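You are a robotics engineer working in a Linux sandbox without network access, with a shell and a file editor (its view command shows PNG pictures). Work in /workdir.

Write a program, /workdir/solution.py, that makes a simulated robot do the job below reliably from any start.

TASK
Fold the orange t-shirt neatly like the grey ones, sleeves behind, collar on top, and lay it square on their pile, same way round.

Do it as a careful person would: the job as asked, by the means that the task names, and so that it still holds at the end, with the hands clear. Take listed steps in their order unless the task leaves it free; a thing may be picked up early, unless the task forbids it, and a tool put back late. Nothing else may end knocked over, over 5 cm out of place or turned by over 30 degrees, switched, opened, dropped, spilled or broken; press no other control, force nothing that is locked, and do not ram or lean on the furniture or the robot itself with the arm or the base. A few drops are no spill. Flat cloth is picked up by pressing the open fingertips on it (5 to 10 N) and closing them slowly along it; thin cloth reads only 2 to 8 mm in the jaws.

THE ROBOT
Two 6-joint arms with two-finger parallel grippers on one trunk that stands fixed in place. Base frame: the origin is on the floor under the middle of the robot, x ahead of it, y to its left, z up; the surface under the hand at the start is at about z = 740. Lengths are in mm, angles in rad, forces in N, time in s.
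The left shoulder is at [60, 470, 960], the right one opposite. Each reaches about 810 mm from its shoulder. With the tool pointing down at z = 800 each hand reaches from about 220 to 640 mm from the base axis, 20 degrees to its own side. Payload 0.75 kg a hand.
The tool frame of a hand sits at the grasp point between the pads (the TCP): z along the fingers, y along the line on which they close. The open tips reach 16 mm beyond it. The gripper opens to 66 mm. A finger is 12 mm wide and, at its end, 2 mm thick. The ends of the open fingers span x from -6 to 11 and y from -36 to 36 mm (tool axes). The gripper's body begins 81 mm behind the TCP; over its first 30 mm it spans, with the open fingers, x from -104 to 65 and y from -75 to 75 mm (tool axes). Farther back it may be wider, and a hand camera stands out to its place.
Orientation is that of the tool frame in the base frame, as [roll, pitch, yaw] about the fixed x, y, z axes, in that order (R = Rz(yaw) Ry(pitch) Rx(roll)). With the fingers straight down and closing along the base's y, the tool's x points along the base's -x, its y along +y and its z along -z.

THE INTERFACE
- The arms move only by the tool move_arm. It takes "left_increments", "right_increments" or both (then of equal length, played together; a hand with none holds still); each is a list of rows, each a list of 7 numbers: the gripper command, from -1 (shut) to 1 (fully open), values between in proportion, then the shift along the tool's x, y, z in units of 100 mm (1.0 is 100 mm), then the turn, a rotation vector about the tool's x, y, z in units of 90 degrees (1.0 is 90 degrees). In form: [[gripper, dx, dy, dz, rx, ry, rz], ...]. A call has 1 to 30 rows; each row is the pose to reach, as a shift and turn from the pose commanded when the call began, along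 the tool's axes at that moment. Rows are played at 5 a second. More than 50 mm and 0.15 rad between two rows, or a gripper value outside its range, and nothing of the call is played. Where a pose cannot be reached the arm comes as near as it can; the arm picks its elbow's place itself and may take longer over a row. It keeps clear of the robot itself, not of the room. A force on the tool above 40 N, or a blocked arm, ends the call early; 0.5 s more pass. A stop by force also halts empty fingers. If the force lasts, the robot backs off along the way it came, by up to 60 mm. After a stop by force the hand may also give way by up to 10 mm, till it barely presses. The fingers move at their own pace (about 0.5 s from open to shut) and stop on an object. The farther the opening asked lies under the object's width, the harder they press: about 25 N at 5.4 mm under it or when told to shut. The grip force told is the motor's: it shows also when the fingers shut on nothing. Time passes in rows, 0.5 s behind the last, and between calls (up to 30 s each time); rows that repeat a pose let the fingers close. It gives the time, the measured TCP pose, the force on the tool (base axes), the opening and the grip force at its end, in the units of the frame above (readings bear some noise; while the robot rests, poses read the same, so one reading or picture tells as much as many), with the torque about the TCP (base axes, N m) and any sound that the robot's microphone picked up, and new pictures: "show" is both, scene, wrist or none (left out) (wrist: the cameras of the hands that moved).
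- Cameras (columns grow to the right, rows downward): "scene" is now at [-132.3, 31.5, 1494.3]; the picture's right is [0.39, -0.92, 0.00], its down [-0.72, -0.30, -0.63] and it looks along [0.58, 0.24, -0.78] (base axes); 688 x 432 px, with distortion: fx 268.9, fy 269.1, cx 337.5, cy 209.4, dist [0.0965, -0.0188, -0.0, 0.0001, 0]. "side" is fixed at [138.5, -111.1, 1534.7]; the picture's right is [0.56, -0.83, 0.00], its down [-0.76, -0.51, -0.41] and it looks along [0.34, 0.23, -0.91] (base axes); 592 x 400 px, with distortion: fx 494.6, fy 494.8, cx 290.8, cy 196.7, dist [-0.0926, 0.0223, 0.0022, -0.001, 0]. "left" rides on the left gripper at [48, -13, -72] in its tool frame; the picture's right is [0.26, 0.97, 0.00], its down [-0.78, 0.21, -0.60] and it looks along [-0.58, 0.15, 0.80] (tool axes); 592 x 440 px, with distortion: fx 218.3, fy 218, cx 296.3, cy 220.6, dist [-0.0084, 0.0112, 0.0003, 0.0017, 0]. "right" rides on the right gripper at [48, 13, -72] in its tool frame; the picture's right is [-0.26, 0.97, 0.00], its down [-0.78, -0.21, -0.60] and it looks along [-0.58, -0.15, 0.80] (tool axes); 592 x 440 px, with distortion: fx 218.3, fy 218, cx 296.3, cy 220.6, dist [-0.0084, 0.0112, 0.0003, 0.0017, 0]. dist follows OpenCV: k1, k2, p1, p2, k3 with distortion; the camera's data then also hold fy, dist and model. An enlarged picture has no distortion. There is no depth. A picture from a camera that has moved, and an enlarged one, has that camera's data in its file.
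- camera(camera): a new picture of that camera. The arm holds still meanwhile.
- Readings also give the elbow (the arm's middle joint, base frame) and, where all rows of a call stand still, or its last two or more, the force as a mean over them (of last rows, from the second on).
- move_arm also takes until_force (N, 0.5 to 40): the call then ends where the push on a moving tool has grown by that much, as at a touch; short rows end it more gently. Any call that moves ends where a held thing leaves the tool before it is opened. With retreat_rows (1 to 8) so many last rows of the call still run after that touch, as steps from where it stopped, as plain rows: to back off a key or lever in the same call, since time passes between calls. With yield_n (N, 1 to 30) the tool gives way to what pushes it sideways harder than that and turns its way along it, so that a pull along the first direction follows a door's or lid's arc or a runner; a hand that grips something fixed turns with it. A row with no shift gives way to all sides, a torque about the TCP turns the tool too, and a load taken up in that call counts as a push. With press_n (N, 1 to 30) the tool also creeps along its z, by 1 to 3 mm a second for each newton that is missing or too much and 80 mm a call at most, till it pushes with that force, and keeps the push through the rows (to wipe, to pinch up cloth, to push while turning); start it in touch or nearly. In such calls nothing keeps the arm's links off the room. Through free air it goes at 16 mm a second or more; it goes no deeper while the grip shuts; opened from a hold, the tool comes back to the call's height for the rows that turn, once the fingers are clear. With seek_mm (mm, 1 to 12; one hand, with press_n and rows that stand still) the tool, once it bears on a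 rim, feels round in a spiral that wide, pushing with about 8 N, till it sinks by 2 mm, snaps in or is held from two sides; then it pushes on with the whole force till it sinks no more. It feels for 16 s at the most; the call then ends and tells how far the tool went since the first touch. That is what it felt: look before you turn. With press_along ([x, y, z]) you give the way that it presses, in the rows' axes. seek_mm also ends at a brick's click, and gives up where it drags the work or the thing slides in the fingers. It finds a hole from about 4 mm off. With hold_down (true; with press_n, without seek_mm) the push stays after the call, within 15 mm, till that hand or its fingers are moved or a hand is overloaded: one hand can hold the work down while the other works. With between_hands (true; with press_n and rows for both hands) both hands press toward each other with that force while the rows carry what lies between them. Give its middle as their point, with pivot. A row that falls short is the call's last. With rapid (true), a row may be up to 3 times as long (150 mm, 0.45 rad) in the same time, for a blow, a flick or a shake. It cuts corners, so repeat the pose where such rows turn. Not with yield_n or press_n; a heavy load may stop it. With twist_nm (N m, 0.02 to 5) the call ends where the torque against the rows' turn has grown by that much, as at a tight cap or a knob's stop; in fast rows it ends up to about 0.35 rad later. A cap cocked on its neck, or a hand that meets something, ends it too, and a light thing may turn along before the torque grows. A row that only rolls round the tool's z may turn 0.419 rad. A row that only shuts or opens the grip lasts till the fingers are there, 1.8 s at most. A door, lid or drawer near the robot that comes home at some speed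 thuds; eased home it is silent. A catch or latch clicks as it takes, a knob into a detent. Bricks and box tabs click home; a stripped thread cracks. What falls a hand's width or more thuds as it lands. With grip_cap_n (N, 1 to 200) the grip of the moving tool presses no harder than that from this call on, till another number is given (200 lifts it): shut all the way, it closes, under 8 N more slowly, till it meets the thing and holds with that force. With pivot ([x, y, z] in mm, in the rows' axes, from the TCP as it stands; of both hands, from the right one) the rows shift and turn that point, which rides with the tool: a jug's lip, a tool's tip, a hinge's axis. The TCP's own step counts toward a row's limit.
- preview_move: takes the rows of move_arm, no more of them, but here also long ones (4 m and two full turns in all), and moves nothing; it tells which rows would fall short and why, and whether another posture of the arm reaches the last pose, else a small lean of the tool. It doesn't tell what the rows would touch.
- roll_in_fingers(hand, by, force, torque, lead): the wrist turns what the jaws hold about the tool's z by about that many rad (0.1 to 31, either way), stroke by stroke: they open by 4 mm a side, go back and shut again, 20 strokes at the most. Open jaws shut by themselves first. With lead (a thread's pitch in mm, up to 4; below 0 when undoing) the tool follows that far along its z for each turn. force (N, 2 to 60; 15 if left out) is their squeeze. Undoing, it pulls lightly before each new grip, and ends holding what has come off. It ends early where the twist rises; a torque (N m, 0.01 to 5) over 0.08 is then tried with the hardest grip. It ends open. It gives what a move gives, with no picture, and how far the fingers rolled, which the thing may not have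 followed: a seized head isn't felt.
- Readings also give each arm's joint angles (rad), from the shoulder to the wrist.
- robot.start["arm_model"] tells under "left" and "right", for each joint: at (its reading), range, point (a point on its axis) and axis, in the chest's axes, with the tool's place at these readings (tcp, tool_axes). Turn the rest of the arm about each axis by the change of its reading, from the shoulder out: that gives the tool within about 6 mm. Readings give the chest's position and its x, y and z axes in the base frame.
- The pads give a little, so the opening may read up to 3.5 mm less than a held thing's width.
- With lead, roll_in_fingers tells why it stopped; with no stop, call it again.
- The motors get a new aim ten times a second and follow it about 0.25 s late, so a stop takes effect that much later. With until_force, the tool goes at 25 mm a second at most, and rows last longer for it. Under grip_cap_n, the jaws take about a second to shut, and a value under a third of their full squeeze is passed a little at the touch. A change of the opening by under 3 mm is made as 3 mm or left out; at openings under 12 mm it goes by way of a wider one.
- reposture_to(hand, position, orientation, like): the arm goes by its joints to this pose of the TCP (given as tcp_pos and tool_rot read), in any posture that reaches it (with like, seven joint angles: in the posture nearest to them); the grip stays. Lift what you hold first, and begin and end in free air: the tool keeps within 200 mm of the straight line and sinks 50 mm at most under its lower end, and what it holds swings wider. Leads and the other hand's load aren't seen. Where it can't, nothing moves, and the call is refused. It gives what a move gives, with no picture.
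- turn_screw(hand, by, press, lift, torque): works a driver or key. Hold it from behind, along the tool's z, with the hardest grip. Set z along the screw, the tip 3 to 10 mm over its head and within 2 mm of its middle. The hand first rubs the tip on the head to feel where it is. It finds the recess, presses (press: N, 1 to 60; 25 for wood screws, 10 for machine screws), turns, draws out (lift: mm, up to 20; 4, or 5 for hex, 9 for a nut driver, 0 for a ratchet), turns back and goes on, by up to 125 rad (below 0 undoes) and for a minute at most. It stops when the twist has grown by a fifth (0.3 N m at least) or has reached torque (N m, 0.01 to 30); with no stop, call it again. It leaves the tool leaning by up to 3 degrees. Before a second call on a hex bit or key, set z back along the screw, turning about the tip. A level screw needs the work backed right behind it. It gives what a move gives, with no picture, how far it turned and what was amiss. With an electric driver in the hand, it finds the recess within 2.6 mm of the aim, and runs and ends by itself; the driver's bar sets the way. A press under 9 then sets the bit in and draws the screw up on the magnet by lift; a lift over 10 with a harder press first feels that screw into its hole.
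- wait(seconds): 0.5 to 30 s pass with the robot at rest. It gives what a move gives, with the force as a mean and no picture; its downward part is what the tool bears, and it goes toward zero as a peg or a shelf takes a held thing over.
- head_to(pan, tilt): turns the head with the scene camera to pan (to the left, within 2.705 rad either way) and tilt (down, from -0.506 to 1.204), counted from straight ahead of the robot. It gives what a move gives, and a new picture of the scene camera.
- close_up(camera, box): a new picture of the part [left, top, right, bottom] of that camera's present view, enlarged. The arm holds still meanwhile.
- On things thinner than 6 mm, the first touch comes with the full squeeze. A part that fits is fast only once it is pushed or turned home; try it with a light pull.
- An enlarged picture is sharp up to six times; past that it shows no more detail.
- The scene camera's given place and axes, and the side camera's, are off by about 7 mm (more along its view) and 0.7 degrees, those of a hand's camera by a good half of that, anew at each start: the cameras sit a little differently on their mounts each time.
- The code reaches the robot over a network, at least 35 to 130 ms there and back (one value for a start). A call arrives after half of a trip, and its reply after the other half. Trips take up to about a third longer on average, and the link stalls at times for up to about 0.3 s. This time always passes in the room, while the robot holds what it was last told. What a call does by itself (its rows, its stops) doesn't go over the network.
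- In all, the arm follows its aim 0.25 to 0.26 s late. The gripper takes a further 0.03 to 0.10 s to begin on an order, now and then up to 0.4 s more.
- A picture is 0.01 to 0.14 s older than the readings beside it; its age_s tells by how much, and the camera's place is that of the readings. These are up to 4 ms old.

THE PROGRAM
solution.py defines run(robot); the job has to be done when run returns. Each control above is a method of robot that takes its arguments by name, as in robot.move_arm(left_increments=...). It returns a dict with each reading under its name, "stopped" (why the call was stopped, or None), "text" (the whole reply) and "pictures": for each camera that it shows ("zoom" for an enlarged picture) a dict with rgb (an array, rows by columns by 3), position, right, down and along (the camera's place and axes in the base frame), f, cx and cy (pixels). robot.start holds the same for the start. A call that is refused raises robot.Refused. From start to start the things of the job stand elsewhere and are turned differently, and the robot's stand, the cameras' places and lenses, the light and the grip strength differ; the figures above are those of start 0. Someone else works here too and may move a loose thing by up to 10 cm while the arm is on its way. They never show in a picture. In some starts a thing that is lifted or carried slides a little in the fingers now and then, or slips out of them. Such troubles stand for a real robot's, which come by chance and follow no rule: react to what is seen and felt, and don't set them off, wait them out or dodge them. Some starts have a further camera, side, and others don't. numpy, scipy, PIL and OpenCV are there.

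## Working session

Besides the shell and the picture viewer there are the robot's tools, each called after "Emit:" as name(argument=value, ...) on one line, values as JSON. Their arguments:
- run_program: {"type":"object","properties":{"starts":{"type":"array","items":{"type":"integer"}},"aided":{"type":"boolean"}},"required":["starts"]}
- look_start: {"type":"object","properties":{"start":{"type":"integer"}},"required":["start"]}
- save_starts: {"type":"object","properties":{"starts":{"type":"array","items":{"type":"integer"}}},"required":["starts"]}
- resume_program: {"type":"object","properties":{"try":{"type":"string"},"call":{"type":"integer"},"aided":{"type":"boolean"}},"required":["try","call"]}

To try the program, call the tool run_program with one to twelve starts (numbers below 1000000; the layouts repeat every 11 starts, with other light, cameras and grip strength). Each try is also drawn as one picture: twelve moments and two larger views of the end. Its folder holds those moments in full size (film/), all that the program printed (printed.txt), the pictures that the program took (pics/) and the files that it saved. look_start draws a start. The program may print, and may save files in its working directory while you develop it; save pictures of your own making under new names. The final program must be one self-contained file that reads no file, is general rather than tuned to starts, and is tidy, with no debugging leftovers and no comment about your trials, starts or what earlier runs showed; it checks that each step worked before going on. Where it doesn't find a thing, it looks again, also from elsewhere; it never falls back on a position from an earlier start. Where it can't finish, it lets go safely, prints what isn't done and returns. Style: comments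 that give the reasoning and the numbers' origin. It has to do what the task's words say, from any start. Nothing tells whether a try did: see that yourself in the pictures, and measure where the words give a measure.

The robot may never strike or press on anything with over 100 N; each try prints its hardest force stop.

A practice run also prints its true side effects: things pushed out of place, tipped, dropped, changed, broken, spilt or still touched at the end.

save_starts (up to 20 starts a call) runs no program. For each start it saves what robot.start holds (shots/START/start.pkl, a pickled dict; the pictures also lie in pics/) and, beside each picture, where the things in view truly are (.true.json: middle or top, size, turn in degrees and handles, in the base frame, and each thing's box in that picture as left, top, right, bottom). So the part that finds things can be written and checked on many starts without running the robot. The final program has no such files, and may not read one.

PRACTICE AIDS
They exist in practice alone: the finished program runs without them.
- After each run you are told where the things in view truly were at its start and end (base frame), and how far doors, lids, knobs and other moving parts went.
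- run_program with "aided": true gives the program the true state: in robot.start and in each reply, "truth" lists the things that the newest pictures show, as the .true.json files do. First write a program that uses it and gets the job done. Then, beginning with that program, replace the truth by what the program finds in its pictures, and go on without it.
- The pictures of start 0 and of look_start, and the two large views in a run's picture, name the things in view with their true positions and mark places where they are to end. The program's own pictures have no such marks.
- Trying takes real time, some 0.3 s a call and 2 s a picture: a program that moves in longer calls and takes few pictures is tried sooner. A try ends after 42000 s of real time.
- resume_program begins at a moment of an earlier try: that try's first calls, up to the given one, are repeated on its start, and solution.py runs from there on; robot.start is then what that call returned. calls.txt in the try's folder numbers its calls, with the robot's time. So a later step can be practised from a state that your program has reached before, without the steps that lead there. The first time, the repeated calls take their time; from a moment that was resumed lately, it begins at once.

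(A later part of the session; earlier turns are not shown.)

View /workdir/tmp/a.png

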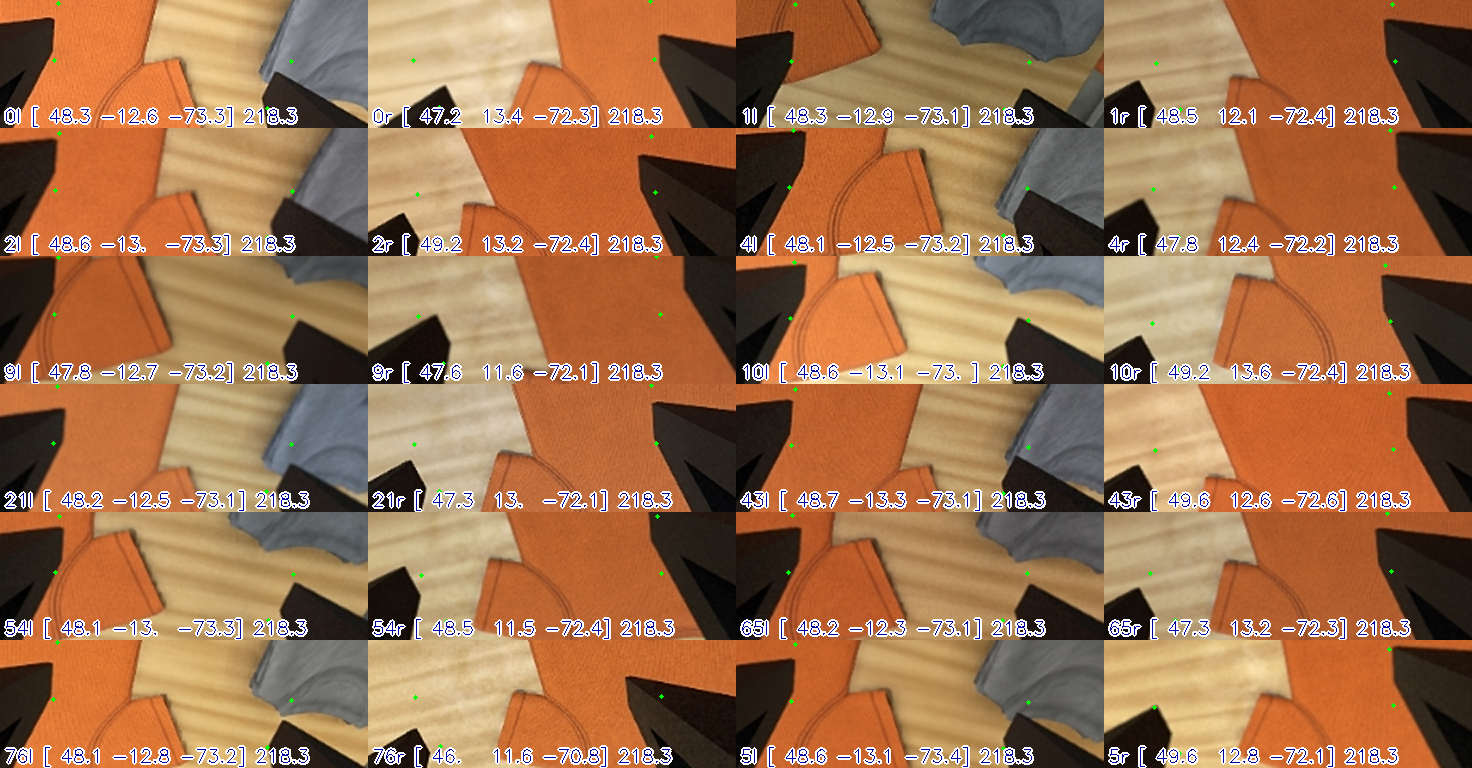

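```bash
cd /workdir; ls; wc -l v2.py; cat v2.py
```

```text
exp.py
fake.py
lib0.py
m1.py
m2.py
pics
runs
shots
solution.py
start0
t1.py
t2.py
t3.py
t4.py
tmp
util.py
v2.py
379 v2.py
import time
import numpy as np, cv2
from scipy.spatial import cKDTree
from scipy.spatial.transform import Rotation as Rot
np.set_printoptions(precision=1, suppress=True, linewidth=200)
_log=open('log.txt','w')
def note(*a):
    _log.write(' '.join(str(x) for x in a)+'\n'); _log.flush()
SH={'left':np.array([60.,470,960]),'right':np.array([60.,-470,960])}
SGN={'left':1,'right':-1}
DOWN=Rot.from_euler('xyz',[np.pi,0,np.pi])
ZT=741.
TIP=np.array([2.5,0,16.])
def unit(a): a=np.radians(a); return np.array([np.cos(a),np.sin(a),0.])
def Z(z): return np.array([0,0,z*1.])
def G(w): return w/33.-1
def ori(yaw=0.,tilt=0.,toward=None):
    if toward is None: toward=yaw
    return Rot.from_rotvec(unit(toward-90)*np.radians(tilt))*Rot.from_euler('z',yaw,degrees=True)*DOWN
def radial(h,p): d=np.asarray(p)[:2]-SH[h][:2]; return np.degrees(np.arctan2(d[1],d[0]))
def stretch(h,tip,R): return np.linalg.norm(tip-R.apply([0,0,216.])-SH[h])
def lean(h,pts,R,toward=None,lim=590):
    """R, tilted toward a heading just so far that all points are in reach"""
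    pts=np.atleast_2d(pts)
    if toward is None: toward=radial(h,pts[-1])
    for t in np.arange(0,62.):
        Q=Rot.from_rotvec(unit(toward-90)*np.radians(t))*R
        if all(stretch(h,p,Q)<=lim for p in pts): return Q
    note('OUT OF REACH',h,pts); return Q
def mix(A,B,f): return Rot.from_rotvec((B*A.inv()).as_rotvec()*min(1,max(0,f)))*A
class Frame:
    def __init__(s,x,y,th): s.o=np.array([x,y,ZT]); s.th=th; s.u=unit(th); s.v=unit(th+90)
    def __call__(s,a,b,z=0): return s.o+s.u*a+s.v*b+Z(z)
    def local(s,p): d=np.asarray(p)[...,:2]-s.o[:2]; return np.stack([d@s.u[:2],d@s.v[:2]],-1)
    def __repr__(s): return f'F({s.o[0]:.0f},{s.o[1]:.0f},{s.th:.1f})'
# ---------------- vision
def project(p,P):
    d=np.asarray(P,float)-np.asarray(p['position'])
    z=d@np.asarray(p['along']); z=np.maximum(z,1e-3); x=d@np.asarray(p['right'])/z; y=d@np.asarray(p['down'])/z
    x=np.clip(x,-2,2); y=np.clip(y,-2,2)
    if p.get('dist') is not None:
        k1,k2,p1,p2,k3=p['dist']; r2=x*x+y*y; k=1+k1*r2+k2*r2*r2+k3*r2**3
        x,y=x*k+2*p1*x*y+p2*(r2+2*x*x), y*k+p1*(r2+2*y*y)+2*p2*x*y
    return np.stack([p['f']*x+p['cx'],p.get('fy',p['f'])*y+p['cy']],-1)
def top_view(p,z,x0,x1,y0,y1):
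    X,Y=np.meshgrid(np.arange(x0,x1),np.arange(y0,y1),indexing='ij')
    uv=project(p,np.stack([X,Y,np.full(X.shape,z)],-1)).astype(np.float32)
    return cv2.GaussianBlur(cv2.remap(np.asarray(p['rgb'],np.float32),uv[...,0],uv[...,1],cv2.INTER_LINEAR),(0,0),1.0)
X0,X1,Y0,Y1=60,900,-520,740
def outline(p,z):
    a=top_view(p,z,X0,X1,Y0,Y1)
    m=(((a[...,0]-a[...,1])>0.31*a[...,0])&(a[...,0]>35)).astype(np.uint8)
    m=cv2.morphologyEx(m,cv2.MORPH_OPEN,np.ones((3,3),np.uint8))
    c=max(cv2.findContours(m,cv2.RETR_EXTERNAL,cv2.CHAIN_APPROX_NONE)[0],key=cv2.contourArea)
    m=cv2.drawContours(np.zeros_like(m),[c],-1,1,-1)
    return c[:,0,::-1]+np.array([X0,Y0],float),m
HALF=[(0,166.5),(259,166.5),(245,203),(337,260),(346,253),(409,138),(438,66),(451,54),(438,30),(433,0)]
def dense(poly):
    poly=np.array(poly,float); o=[];n=[]
    for a,b in zip(poly,np.roll(poly,-1,0)):
        L=np.linalg.norm(b-a); k=max(1,int(L)); o.append(a+(b-a)*(np.arange(k)[:,None]+.5)/k); n.append(np.tile([(b-a)[1]/L,-(b-a)[0]/L],(k,1)))
    return np.vstack(o),np.vstack(n)
PM,PN=dense(HALF+[(u,-v) for u,v in HALF[-2::-1]]); TREE=cKDTree(PM)
def fit_pattern(C,F,side=0,scale=False):
    k=1.
    for it in range(50):
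        L=F.local(C)/k
        if side: L=L[L[:,1]*side>-60]
        d,i=TREE.query(L); r=((L-PM[i])*PN[i]).sum(1); w=1/(1+(d/max(3,40*0.85**it))**2)
        J=[PN[i,0],PN[i,1],-L[:,1]*PN[i,0]+L[:,0]*PN[i,1]]+[(L*PN[i]).sum(1)]*(scale and it>15)
        x=np.linalg.lstsq(np.stack(J,1)*w[:,None],r*w,rcond=None)[0]
        F=Frame(*F(x[0],x[1])[:2],F.th+np.degrees(x[2]))
        if len(x)>3: k*=1+x[3]
    return F,k,(d<6).mean()
def fit_box(C,th):
    """frame at the middle of the near end, length and width of a roughly square outline"""
    F=Frame(*C.mean(0),th)
    (_,_),(_,_),a=cv2.minAreaRect(C.astype(np.float32)); F=Frame(*C.mean(0),th+(a-th+45)%90-45)
    for it in range(3):
        L=F.local(C); lo,hi=L.min(0),L.max(0); mid=(lo+hi)/2; half=(hi-lo)/2; e={}; sl=[]
        for ax in (0,1):
            for s in (-1,1):
                q=L[(abs(L[:,1-ax]-mid[1-ax])<0.75*half[1-ax])&(s*(L[:,ax]-mid[ax])>0)]
                e[ax,s]=np.median(q[:,ax])
                if ax==1: sl.append(np.polyfit(q[:,0],q[:,1],1)[0])
        o=F(e[0,-1],(e[1,1]+e[1,-1])/2)
        F=Frame(o[0],o[1],F.th+np.degrees(np.mean(sl))*(it<2))
    return F,e[0,1]-e[0,-1],e[1,1]-e[1,-1]
def hand_offset(pic,z,P,d0,mask,r=60):
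    """where the outline near P lies for this arm, less where the scene camera saw it"""
    reach=r//2; c=np.round(P[:2]+d0[:2]).astype(int)
    a=top_view(pic,z,c[0]-r,c[0]+r,c[1]-r,c[1]+r)
    hue=(a[...,1]-a[...,2])/np.maximum(a[...,0]-a[...,2],8)
    ok=(a[...,0]>0.42*np.percentile(a[...,0],92))&(a[...,0]-a[...,2]>0.15*a[...,0])
    ok=cv2.erode(ok.astype(np.uint8),np.ones((3,3),np.uint8))>0
    q=np.round(P[:2]).astype(int)-[X0,Y0]; n=r+reach
    ref=np.pad(mask,n)[q[0]:q[0]+2*n,q[1]:q[1]+2*n].astype(np.float32)*2-1
    if ok.sum()<1500: return None
    lo,hi=np.percentile(hue[ok],[6,94])
    if hi-lo<0.15: return None
    sign=np.where(hue<lo+0.45*min(hi-lo,0.36),1.,-1.).astype(np.float32)*ok
    sc=cv2.matchTemplate(ref,sign,cv2.TM_CCORR)
    g=np.arange(-reach,reach+1)
    i,j=np.unravel_index(np.argmax(sc-6*np.hypot(g[:,None],g[None,:])),sc.shape)
    agree=0.5+0.5*sc[i,j]/ok.sum()
    d=np.array([c[0]-(q[0]+X0)-g[i],c[1]-(q[1]+Y0)-g[j],0.])
    note('   offset',d,round(agree,3),ok.sum(),np.round([lo,hi],2)*100)
    return d if agree>0.85 else None
# ---------------- arms
class Bot:
    def __init__(s,robot):
        s.r=robot; s.last=robot.start; s.cmd={}; s.g={}
        for h in SH: s.cmd[h]=s.meas(h); s.g[h]=1.
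        s.t0=time.time(); s.shift=np.zeros(3); s.n=0
    def meas(s,h):
        R=Rot.from_euler('xyz',s.last[h+'_tool_rot'])
        return np.array(s.last[h+'_tcp_pos'],float)+R.apply(TIP),R
    def sync(s,h,k=1.):
        p,R=s.meas(h); c,C=s.cmd[h]
        s.cmd[h]=(c+k*(p-c),mix(C,R,k))
    def rep(s,tag,hs):
        L=s.last
        for h in hs:
            p,R=s.meas(h); c,C=s.cmd[h]
            note(f"{tag:8s} t={L['t']:.1f} {h[0]} p={p} e={p-c} er={np.degrees((R*C.inv()).magnitude()):.1f} F={np.array(L.get(h+'_mean force') or L[h+'_wrist_force'])} w={L[h+'_width']} ff={L[h+'_finger_force']}"+(f" st={L['stopped']}" if L['stopped'] else ''))
    def play(s,rows,tag='',**kw):
        n=max(len(v) for v in rows.values())
        for h,v in rows.items():
            m=max(stretch(h,p,R) for p,R,g in v)
            if m>603: note('STRETCH',tag,h,m)
        for a in range(0,n,30):
            args={}
            for h,v in rows.items():
                v=(v+[v[-1]]*n)[:n][a:a+30]
                p0,R0=s.cmd[h]; q0=p0-R0.apply(TIP)
                args[h+'_increments']=[[float(np.clip(g,-1,1))]+[float(x) for x in R0.inv().apply(p-R.apply(TIP)-q0)/100]+[float(x) for x in (R0.inv()*R).as_rotvec()/(np.pi/2)] for p,R,g in v]
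                s.cmd[h]=v[-1][:2]; s.g[h]=v[-1][2]
            k=dict(kw)
            if a+30<n: k.pop('show',None)
            s.last=s.r.move_arm(**args,**k)
            s.rep(tag,rows)
            lost=[h for h in rows if s.last['stopped'] or np.linalg.norm(s.meas(h)[0]-s.cmd[h][0])>40]
            for h in lost: s.sync(h); note('RESYNC',h,s.last['text'][:200])
            if lost: break
        return s.last
    def line(s,h,p=None,R=None,g=None,n=None,step=40,frm=None):
        p0,R0,g0=frm or (*s.cmd[h],s.g[h])
        p=p0 if p is None else np.array(p,float); R=R0 if R is None else R; g=g0 if g is None else g
        rv=(R*R0.inv()).as_rotvec()
        m=max(1,int(np.ceil(np.linalg.norm(p-p0)/step)),int(np.ceil(np.linalg.norm(rv)/0.14)))
        n=max(n or 1,m)
        return [(p0+(p-p0)*k/n,Rot.from_rotvec(rv*k/n)*R0,g0+(g-g0)*k/n) for k in range(1,n+1)]
    def paths(s,tag,step=40,kw={},**hs):
        rows={h:[] for h in hs}
        for i in range(len(next(iter(hs.values())))):
            f={h:rows[h][-1] if rows[h] else None for h in hs}
            n=max(len(s.line(h,*hs[h][i],step=step,frm=f[h])) for h in hs)
            for h in hs: rows[h]+=s.line(h,*(tuple(hs[h][i])+(None,)*3)[:3],n=n,step=step,frm=f[h])
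        return s.play(rows,tag,**kw)
    def snap(s,c):
        try: return s.r.camera(camera=c)['pictures'][c]
        except s.r.Refused as e: note('refused',e)
    def zoom(s,x0=170,x1=800,y0=-380,y1=600):
        uv=project(s.scene,[(x,y,ZT) for x in(x0,x1) for y in(y0,y1)])
        H,W=s.scene['rgb'].shape[:2]; lo=np.maximum(uv.min(0),0); hi=np.minimum(uv.max(0),[W,H])
        r=s.r.close_up(camera='scene',box=[int(lo[0]),int(lo[1]),int(hi[0]),int(hi[1])])
        for t in r.get('truth',[]):
            if 'orange' in t['name']: note('TRUTH',{k:v for k,v in t.items() if k not in('name','box')})
        s.raw=r['pictures']['zoom']
        return s.fixed()
    def fixed(s): return dict(s.raw,position=np.array(s.raw['position'])+s.shift)
def fz(b,h): return (b.last.get(h+'_mean force') or b.last[h+'_wrist_force'])[2]
def low(R,w): return max(-R.apply([x,y,0])[2] for x in(-8.5,8.5) for y in(-w/2,w/2))
PARK={'left':([330,520,1000],ori(0),1),'right':([330,-440,1000],ori(0),1)}
def look(b,z=3):
    hs=[h for h in SH if np.linalg.norm(b.cmd[h][0]-PARK[h][0])>30]
    if hs: b.paths('park',step=46,**{h:[PARK[h]] for h in hs})
    for h in hs: b.sync(h,0.6)
    b.C,b.mask=outline(b.zoom(),ZT+z)
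    return b.C
def press(b,T,force):
    b.paths('press',**{h:[(T[h]+Z(7),None,None,1),(T[h],None,None,2),(None,None,None,2)] for h in T})
    for i in range(4):
        d={h:np.clip((force-fz(b,h))/1.4,-4,5) for h in T if abs(force-fz(b,h))>2.5}
        if not d: break
        b.paths('trim',**{h:[(b.cmd[h][0]-Z(d[h]),None,None,1),(None,None,None,2)] for h in d})
def land(b,spec,force=8,thick=0,r=60,redo=True,base=0):
    """spec: hand -> (point, R, opening); gives each arm's offset from the scene camera's view"""
    b.paths('above',step=46,**{h:[(P+Z(base+80+thick),R,G(w)),(P+Z(base+18+thick+low(R,w)),R,None,3)] for h,(P,R,w) in spec.items()})
    D={h:np.zeros(3) for h in spec}
    for h,(P,R,w) in spec.items():
        b.sync(h,0.6)
        if r:
            d=hand_offset(b.snap(h),ZT+base+2+thick/3,P,D[h],b.mask,r)
            if d is not None: D[h]=d
    if not redo: b.paths('level',**{h:[(P+Z(base+14+thick+low(R,w)),R,None,1)] for h,(P,R,w) in spec.items()})
    else: b.paths('level',**{h:[(P+D[h]+Z(base+14+thick+low(R,w)),R,None,1)] for h,(P,R,w) in spec.items()})
    press(b,{h:b.cmd[h][0]-Z(18+thick*0.7) for h in spec},force)
    again={}
    for h,(P,R,w) in spec.items():
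        if not r: continue
        p=b.meas(h)[0]
        d=hand_offset(b.snap(h),p[2]-low(R,w)+3,P,D[h],b.mask,r)
        if d is not None: D[h]=d
        err=(P+D[h]-p)*[1,1,0]
        note('   err',h,err)
        if redo and np.linalg.norm(err)>7: again[h]=b.cmd[h][0]+err
    if again:
        b.paths('hop',**{h:[(b.cmd[h][0]+Z(45+thick),None,None,2),(None,None,None,1),(T+Z(45+thick),None,None,1),(T+Z(20),None,None,1)] for h,T in again.items()})
        press(b,again,force)
        for h in again:
            P,R,w=spec[h]; p=b.meas(h)[0]
            d=hand_offset(b.snap(h),p[2]-low(R,w)+3,P,D[h],b.mask,r)
            if d is not None: D[h]=d
            note('   err2',h,(P+D[h]-p)*[1,1,0])
    return D
def pinch(b,spec,thick=0,force=8):
    """spec: hand -> (inner finger's point, outward unit, R, opening); gives the offsets to add to later aims"""
    D=land(b,{h:(P+out*(w/2+1),R,w) for h,(P,out,R,w) in spec.items()},force,thick)
    for h,(P,out,R,w) in spec.items(): D[h]=(b.meas(h)[0]-out*(w/2+1)-P)*[1,1,0]
    sh={h:-out*(w/2-2) for h,(P,out,R,w) in spec.items()}
    b.paths('close',**{h:[(b.cmd[h][0]+s*0.8,None,G(13),4),(b.cmd[h][0]+s,None,-1,1),(b.cmd[h][0]+s+Z(3),None,-1,2)] for h,s in sh.items()})
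    if all(b.last[h+'_width']>0.4 for h in spec): return D
    note('MISSED',[h for h in spec if b.last[h+'_width']<=0.4])
    release(b,{h:out*12 for h,(P,out,R,w) in spec.items()},up=22)
def release(b,sweep,w=22,up=1):
    ways={}
    for h,d in sweep.items():
        p,R=b.cmd[h]; p=p+Z(up); e=p+d; ax=R.apply([0,0,-1.])
        ways[h]=[(p,R,G(w),2),(e,R,None,2),(e+Z(35)+ax*20,R,None,2),(e+Z(90)+ax*70,R,None)]
    b.paths('rel',**ways)
def rise(b,hs):
    b.paths('up',**{h:[(b.cmd[h][0]+Z(35),None,None,2),(b.cmd[h][0]+Z(100)-unit(radial(h,b.cmd[h][0]))*40,None,None)] for h in hs})
def slide(b,F,F2):
    spec={}; end={}; m={h:(315,s*140) for h,s in SGN.items()}
    for h in SGN:
        P=F(*m[h]); R=lean(h,[F2(*m[h]),P],ori(radial(h,P)),lim=575)
        spec[h]=(P,R,66)
    D=land(b,spec,force=6,r=100,redo=False)
    d=np.mean(list(D.values()),0); note('scene shift',d,D); b.shift+=d
    ways={}
    for h in SGN:
        at=F.local(b.meas(h)[0]-D[h]); mv=F2(*at)-F(*at)-d; mv*=1+4/max(4,np.linalg.norm(mv))
        ways[h]=[(b.cmd[h][0]+mv,Rot.from_euler('z',F2.th-F.th,degrees=True)*b.cmd[h][1],None)]
    b.paths('slide',step=12,**ways)
    rise(b,SGN)
def side(b,W,W2,s,V):
    hb='left' if s>0 else 'right'; ha='right' if s>0 else 'left'
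    E=V['E']; th=W.th
    mA=np.array([0,166.5])+V['dA']*np.array([.72,-.69]); mB=np.array([342,257])+V['dB']*np.array([-.33,-.94])
    M={ha:mA*[1,s],hb:mB*[1,s]}; yaw={ha:s*50,hb:-s*19}
    spec={}
    for h in M:
        w=(V['dA'] if h==ha else V['dB'])+14; out=unit(th+yaw[h]+s*90); P=W(*M[h])
        spec[h]=(P,out,lean(h,[P,P+out*(w/2+1)],ori(th+yaw[h]),th+yaw[h],lim=582),w)
    D=pinch(b,spec)
    if D is None: return False
    def o(h,p,t0=0): return lean(h,p,ori(yaw[h],t0,s*80) if h==ha else ori(yaw[h]),s*80 if h==ha else None)
    b.paths('lift',**{h:[(W(*M[h],14)+D[h],None,None,2)] for h in M})
    for h in M: b.sync(h,0.5)
    b.paths('drag',step=18,**{h:[(W2(*M[h],14)+D[h],o(h,W2(*M[h],14)+D[h]),None)] for h in M})
    N=12; ways={h:[] for h in M}; zend={ha:V['zA'],hb:V['zB']}; over={ha:V['over'],hb:0}; sweep={ha:V['swA'],hb:V['swB']}
    for h in M:
        v0=abs(M[h][1]); v1=2*E+6-v0-over[h]; L=(v0-v1)/2
        R0=b.cmd[h][1]; R1=o(h,W2(M[h][0],s*(v1-sweep[h]),zend[h])+D[h],V['tA'])
        for k in range(1,N+1):
            a=np.pi*k/N
            p=W2(M[h][0],s*(v0+(v1-v0)*(1-np.cos(a))/2),14+(zend[h]-14)*k/N+V['H']*L*np.sin(a))+D[h]
            ways[h].append((p,lean(h,p,mix(R0,R1,k/(N-2))),None))
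    b.paths('arc',step=35,kw=dict(show='wrist'),**ways)
    release(b,{h:unit(-s*90)*sweep[h] for h in M})
    return True
def ends(b,W,width,dp,w,thick):
    spec={}; M={}
    for h,s in SGN.items():
        M[h]=(dp,s*max(58,width/2-26)); yaw=W.th-s*90
        spec[h]=(W(*M[h]),-W.u,lean(h,W(*M[h]),ori(yaw,22),yaw,lim=582),w)
    D=pinch(b,spec,thick)
    if D is not None:
        b.paths('lift',**{h:[(W(*M[h],16)+D[h],None,None,2)] for h in M})
        for h in M: b.sync(h,0.5)
    return D,M
def half(b,W,L,width,V):
    dp=28; D,M=ends(b,W,width,dp,46,8)
    if D is None: return False
    W2=Frame(240,W.o[1],W.th)
    b.paths('drag',step=18,**{h:[(W2(*M[h],16)+D[h],None,None)] for h in M})
    N=16; ways={h:[] for h in M}; u1=433+V['uB']-dp
    for h in M:
        R0=b.cmd[h][1]; R1=lean(h,W2(u1+20,M[h][1],V['zH'])+D[h],ori(W.th-SGN[h]*90))
        for k in range(1,N+1):
            a=np.pi*k/N
            p=W2(dp+(u1-dp)*(1-np.cos(a))/2,M[h][1]+SGN[h]*V['spread']*min(1,k/4),16+(V['zH']-16)*k/N+V['HH']*(u1-dp)/2*np.sin(a))+D[h]
            ways[h].append((p,lean(h,p,mix(R0,R1,k/(N-4))),None))
    b.paths('arc',step=40,kw=dict(show='wrist'),**ways)
    release(b,{h:W.u*20 for h in M})
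    return True
def flip(b,W,L,width,V):
    dp=V['dF']; D,M=ends(b,W,width,dp,dp+22,16)
    if D is None: return False
    y=70; W2=Frame(0,y,0); n=L-dp
    def at(h,x,z,f):
        return np.array([x,(1-f)*W(*M[h])[1]+f*(y+M[h][1])+SGN[h]*V['spread'],ZT+z])+D[h]
    x0=W(dp,0)[0]; xa=335
    way=[(x0-15,50,0.),(x0-60,130,0.2),(xa+20,n+10,0.6),(xa-10,n+45,0.9),(xa+10,n+30,1),(xa+70,n-25,1),(xa+140,n*0.45,1),(xa+195,45,1),(xa+225,V['zF'],1)]
    ways={h:[] for h in M}
    for h,s in SGN.items():
        for x,z,f in way:
            p=at(h,x,z,f)
            ways[h].append((p,lean(h,p+[15,0,0],ori(-s*90,22)),None))
    b.paths('hang',step=30,**{h:v[:4] for h,v in ways.items()}); b.zoom()
    b.paths('lay',step=30,**{h:v[4:] for h,v in ways.items()})
    release(b,{h:unit(0)*V['swF'] for h in M},w=30)
    return True
def shove(b,P,P2,turn,V,base=0):
    h='left'; yaw=radial(h,P)-turn/2
    R=lean(h,[P2,P],ori(yaw),yaw,lim=585) if abs(turn)<60 else ori(yaw)
    land(b,{h:(P,R,66)},force=V['fT'],thick=20,r=0,base=base)
    p,R=b.cmd[h]; mv=(P2-P)*[1,1,0]; n=max(2,int(abs(turn)/V['rate'])+1,int(np.linalg.norm(mv)/14)+1)
    b.paths('shove',left=[(p+mv*k/n,Rot.from_euler('z',turn*k/n,degrees=True)*R,None) for k in range(1,n+1)])
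    rise(b,[h])
def onto(b,W,L,width,Pf,V):
    """W, Pf: frames at the middle of the packet's and the pile's fold end"""
    h='left'; k=V['kind']; dp=V['dC']; w=dp+24
    m,a={'X':((L/2,width/2-dp),90),'Y':((dp,0),180),'D':((dp*0.75,width/2-dp*0.75),138)}[k]
    P=W(*m); out=unit(W.th+a); yaw=W.th+a-90
    R=lean(h,[P,P+out*w/2],ori(yaw,6,W.th+a+180),yaw+180 if np.cos(np.radians(radial(h,P)-yaw))<0 else yaw,lim=582)
    D=pinch(b,{h:(P,out,R,w)},16)
    if D is None: return False
    D=D[h]; out=unit(Pf.th+a); Q=Pf(m[0]+(229-L)/2,m[1])+D+out*V['ov']; P=P+D
    R1=ori(Pf.th+a-90,V['tE'],Pf.th+a+180)
    b.paths('lift',left=[(P+Z(30),None,None,2),(P+Z(42+V['hC']+10)+out*V['fw'],lean(h,P+Z(70),R1),None,3)]); b.sync(h,0.5); b.zoom()
    b.paths('drag',step=20,left=[(P*0.5+Q*0.5+Z(42+V['hC']),R1,None)]); b.zoom()
    b.paths('drag',step=20,left=[(Q-out*25+Z(42+min(25,V['hC'])),R1,None),(Q+Z(42+12),R1,None,2)]); b.zoom(); b.snap(h)
    release(b,{h:out*V['swC']},w=30)
    return True
DEF=dict(E=93,dA=30,dB=27,H=0.8,zA=16,zB=20,swA=8,swB=15,tA=30,over=6,uB=-10,zH=26,HH=0.75,spread=0,dF=26,zF=16,swF=15,fT=6,rate=8,dC=28,hC=25,fw=15,ov=4,tE=0,swC=12)
VARS={284.1:dict(kind='D'),291.2:dict(kind='X',tE=25),292.5:dict(kind='Y'),276.4:dict(kind='D',hC=50,spread=4,dF=20,fT=4),
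      293.1:dict(kind='X',hC=55,spread=4,tE=40,dF=32),282.5:dict(kind='Y',hC=55,spread=4,fT=9),
      258.0:dict(kind='D',dC=36,tA=10,swA=14),311.3:dict(kind='X',tE=25,dC=36,tA=10),345.6:dict(kind='Y',dC=22,tE=15,tA=45),273.0:dict(kind='D',tE=20,tA=45,swA=0),
      277.0:dict(kind='X',dC=22,hC=35,spread=8),268.9:dict(kind='D',dC=22,spread=8)}
def run(robot):
    b=Bot(robot)
    V=dict(DEF,**VARS[robot.start['pictures']['scene']['f']]); note(V)
    pile=max((t for t in robot.start['truth'] if 'grey' in t['name']),key=lambda t:t['centre'][2])
    b.scene=robot.head_to(pan=0.2,tilt=0.95)['pictures']['scene']
    C=look(b)
    F,k,q=fit_pattern(C,Frame(C[:,0].max()-451,(C[:,1].min()+C[:,1].max())/2,0),scale=True)
    b.shift=(np.array(b.raw['position'])-F(230*k,0))*(1/k-1)
    b.C,b.mask=outline(b.fixed(),ZT+3); F,_,q=fit_pattern(b.C,F); note('shirt',F,k,q)
    X=280; first=-1 if F.o[1]>0 else 1
    slide(b,F,Frame(X,F.o[1],0)); F=Frame(X,F.o[1],0)
    for s in (first,-first):
        for tries in range(3):
            F,_,q=fit_pattern(look(b),F,side=0 if s==first else s); note('shirt',F,q)
            F2=Frame(X,s*max(45,s*F.o[1]+10),0)
            if side(b,F,F2,s,V): F=F2; break
        else: return
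    for step in (half,flip):
        for tries in range(3):
            F,L,width=fit_box(look(b,6 if step==half else 9),0); note('box',F,L,width)
            if step(b,F,L,width,V): break
        else: return
    F,L,width=fit_box(look(b,9),180); note('box',F,L,width)
    Pc=Frame(*pile['centre'][:2],pile['yaw']+90); Pf=Frame(*Pc(-114.5,0)[:2],Pc.th)
    turn=Pc.th-F.th if F.th>0 else Pc.th-F.th-360
    shove(b,F(L/2,0),np.array([450,90,ZT]),turn,V)
    goal={'X':Pc(0,-189-50),'Y':Pc(229+45,0),'D':Pc(235,-195)}[V['kind']]
    for tries in range(4):
        F,L,width=fit_box(look(b,9),0); note('box',F,L,width)
        c=F(L/2,0)
        if np.linalg.norm(c-goal)<15 and abs(F.th-Pc.th)<5: break
        g=goal
        if V['kind']=='Y' and c[0]<goal[0]-30: g=np.array([goal[0],c[1]+120,ZT])
        shove(b,c,g,Pc.th-F.th,V)
    for tries in range(3):
        if onto(b,F,L,width,Pf,V): break
        F,L,width=fit_box(look(b,9),0); note('box',F,L,width)
    b.paths('park',left=[([330,650,1000],ori(0),1)]); b.zoom(200,600,200,600)
```

```bash
cd /workdir; cat util.py; cat fake.py; cat m1.py; cat m2.py
```

```text
import pickle, json, numpy as np, cv2
from PIL import Image
def load(i): return pickle.load(open(f'/workdir/shots/{i}/start.pkl','rb'))
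def truth(i): return json.load(open(f'/workdir/shots/{i}/pics/000_scene.true.json'))['things']
def mont(ims,cols,fn,w=None):
    if w: ims=[cv2.resize(a,(w,int(a.shape[0]*w/a.shape[1])),interpolation=cv2.INTER_AREA if w<a.shape[1] else cv2.INTER_CUBIC) for a in ims]
    H=max(a.shape[0] for a in ims); W=max(a.shape[1] for a in ims)
    rows=(len(ims)+cols-1)//cols
    o=np.zeros((H*rows,W*cols,3),np.uint8)
    for k,a in enumerate(ims):
        o[k//cols*H:k//cols*H+a.shape[0],k%cols*W:k%cols*W+a.shape[1]]=a
    Image.fromarray(o).save(fn)
def project(p,P):
    P=np.asarray(P,float); d=P-np.asarray(p['position'])
    z=d@np.asarray(p['along']); x=d@np.asarray(p['right'])/z; y=d@np.asarray(p['down'])/z
    if p.get('dist') is not None:
        k1,k2,p1,p2,k3=p['dist']; r2=x*x+y*y; k=1+k1*r2+k2*r2*r2+k3*r2**3
        x,y=x*k+2*p1*x*y+p2*(r2+2*x*x), y*k+p1*(r2+2*y*y)+2*p2*x*y
    return np.stack([p['f']*x+p['cx'],p.get('fy',p['f'])*y+p['cy']],-1),z
def topdown(p,z=742,x0=100,x1=800,y0=-400,y1=650,s=1.0,grid=True):
    xs=np.arange(x1,x0,-1/s); ys=np.arange(y1,y0,-1/s)
    X,Y=np.meshgrid(xs,ys,indexing='ij')
    uv,d=project(p,np.stack([X,Y,np.full_like(X,z)],-1))
    uv[d<=0]=-10
    o=cv2.remap(p['rgb'],uv[...,0].astype(np.float32),uv[...,1].astype(np.float32),cv2.INTER_CUBIC)
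    if grid:
        for x in range(int(np.ceil(x0/100))*100,int(x1),100):
            r=int((x1-x)*s); o[min(r,o.shape[0]-1),::4]=(0,255,255); cv2.putText(o,str(x),(2,r-2),0,0.4,(0,0,255),1)
        for y in range(int(np.ceil(y0/100))*100,int(y1),100):
            c=int((y1-y)*s); o[::4,min(c,o.shape[1]-1)]=(0,255,255); cv2.putText(o,str(y),(c+2,12),0,0.4,(0,0,255),1)
    return o
def loadpic(fn):
    p=json.load(open(fn[:-4]+'.json')); p['rgb']=np.array(Image.open(fn).convert('RGB')); return p
import glob
def pics(run,cam): return sorted(glob.glob(f'/workdir/runs/{run}/pics/*_{cam}.png'))
def lab(a,t):
    a=np.ascontiguousarray(a); cv2.putText(a,t,(4,a.shape[0]-6),0,0.6,(255,255,255),3); cv2.putText(a,t,(4,a.shape[0]-6),0,0.6,(0,0,160),1); return a
"""dry run of the motion code: ideal arms, canned vision"""
import sys,os,importlib,numpy as np
os.chdir('/workdir/tmp'); sys.path.insert(0,'/workdir')
from util import load,truth
from scipy.spatial.transform import Rotation as Rot
class Fake:
    class Refused(Exception): pass
    def __init__(s,i):
        s.start=load(i); s.start['truth']=truth(i); s.st=dict(s.start); s.t=0
    def move_arm(s,**k):
        for h in('left','right'):
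            rows=k.get(h+'_increments')
            if not rows: continue
            assert len(rows)<=30
            p=np.array(s.st[h+'_tcp_pos']); R=Rot.from_euler('xyz',s.st[h+'_tool_rot']); a=np.zeros(3); A=Rot.identity()
            for r in rows:
                q=np.array(r[1:4])*100; Q=Rot.from_rotvec(np.array(r[4:])*np.pi/2)
                assert np.linalg.norm(q-a)<=50 and (Q*A.inv()).magnitude()<=0.15,(h,np.linalg.norm(q-a),(Q*A.inv()).magnitude())
                a,A=q,Q
            s.st[h+'_tcp_pos']=list(p+R.apply(a)); s.st[h+'_tool_rot']=list((R*A).as_euler('xyz')); s.st[h+'_width']=max(2,(rows[-1][0]+1)*33)
            s.st[h+'_mean force']=[0,0,7.]; n=len(rows)
        s.st['t']+=n*.2+.7; s.st['stopped']=None; s.st['text']=''
        return dict(s.st)
    def head_to(s,**k): return dict(s.st)
    def camera(s,camera): return dict(s.st)
    def close_up(s,**k): return dict(s.st,pictures={'zoom':s.start['pictures']['scene']})
if __name__=='__main__':
    import v2; from v2 import *
    for i in (10,21,32,9,2):
        boxes=iter([(Frame(278,-45,0),428,185),(Frame(465,-45,0),215,185),(Frame(565,70,180),215,185),(Frame(345,90,3),215,185)])
        def fb(C,th,T=truth(i)):
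            try: return next(boxes)
            except StopIteration:
                pile=T[1]; Pc=Frame(*pile['centre'][:2],pile['yaw']+90); k=VARS[load(i)['pictures']['scene']['f']]['kind']
                g={'X':Pc(0,-189-50),'Y':Pc(229+45,0),'D':Pc(235,-195)}[k]
                return Frame(g[0]-107,g[1],Pc.th),215,185
        v2.fit_box=fb; v2.hand_offset=lambda *a:np.zeros(3)
        v2.fit_pattern=lambda C,F,side=0,scale=False:(Frame(215,-10,3) if scale else F if side else Frame(280,-10,0),1,1)
        out=[]; v2.note=lambda *a:out.append(' '.join(map(str,a)))
        r=Fake(i); v2.run(r); print(i,r.st['t'],[o for o in out if 'STRETCH' in o or 'OUT' in o])
import sys
from util import *
run,k=sys.argv[1],int(sys.argv[2]); box=[int(a) for a in sys.argv[3].split(',')]; z=float(sys.argv[4]) if len(sys.argv)>4 else 748
cols=int(sys.argv[5]) if len(sys.argv)>5 else 6
ims=[]
import os
for d in sorted(glob.glob(f'runs/{run}_start*'),key=lambda d:int(d.split('start')[1])):
    r=d.split('/')[1]; L=pics(r,'zoom')
    try: p=loadpic(L[k])
    except IndexError: continue
    s=1500/cols/(box[3]-box[2])
    ims.append(lab(topdown(p,z=z,x0=box[0],x1=box[1],y0=box[2],y1=box[3],s=s),r.split('start')[1]))
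mont(ims,cols,'tmp/a.png')
"""all zooms of some runs, as top views"""
import sys
from util import *
run=sys.argv[1]; box=[int(a) for a in sys.argv[3].split(',')]; first=int(sys.argv[4]); cols=int(sys.argv[5])
ims=[]
for r in sys.argv[2].split(','):
    L=pics(f'{run}_start{r}','zoom')
    L=L[first:]
    n=int(sys.argv[6]) if len(sys.argv)>6 else cols
    L=L[:n]
    s=1560/cols/(box[3]-box[2])
    row=[lab(topdown(loadpic(f),z=750,x0=box[0],x1=box[1],y0=box[2],y1=box[3],s=s,grid=False),r+':'+f[-12:-9]) for f in L]
    ims+=row+[row[0]*0]*(-len(row)%cols)
mont(ims,cols,'tmp/a.png')
```

View /workdir/start0/pics/000_side.png

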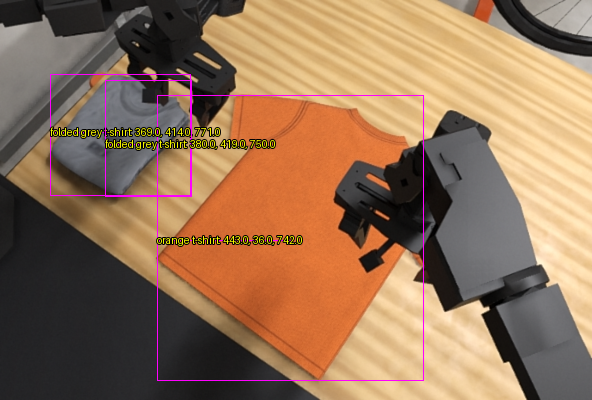

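```bash
cd /workdir; ls runs; python3 m2.py 008 10,21,32,43 170,800,-380,600 0 6 12; cat shots/0/pics/000_scene.true.json | head -80
```

```text
002_start0
004_start10
004_start21
004_start32
004_start43
005_start1
005_start10
005_start2
005_start21
005_start32
005_start4
005_start43
005_start9
006_start10
007_start0
007_start1
007_start10
007_start2
007_start21
007_start32
007_start4
007_start43
007_start54
007_start65
007_start76
007_start9
008_start0
008_start1
008_start10
008_start2
008_start21
008_start32
008_start4
008_start43
008_start54
008_start65
008_start76
008_start9
{"time_s": 0.0, "things": [{"name": "orange t-shirt", "centre": [443.0, 36.0, 742.0], "corners": [[205.0, -121.0, 742.0], [548.0, -221.0, 743.0], [568.0, 283.0, 743.0], [218.0, 211.0, 742.0]], "top_z": 748.0, "own_corners": [[205.0, -121.0, 742.0], [218.0, 211.0, 742.0], [568.0, 283.0, 743.0], [548.0, -221.0, 743.0]], "lies_open": 1.0, "neck": [646.0, 28.0, 742.0], "box": [326, 181, 488, 309]}, {"name": "folded grey t-shirt", "centre": [369.0, 414.0, 771.0], "size": [189.0, 229.0, 21.0], "yaw": -87.0, "tilt": 0, "foot_top_z": [761.0, 782.0], "box": [255, 181, 325, 235]}, {"name": "folded grey t-shirt", "centre": [380.0, 419.0, 750.0], "size": [189.0, 229.0, 21.0], "yaw": -90.0, "tilt": 0, "foot_top_z": [738.0, 762.0], "box": [256, 198, 325, 238]}]}
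```

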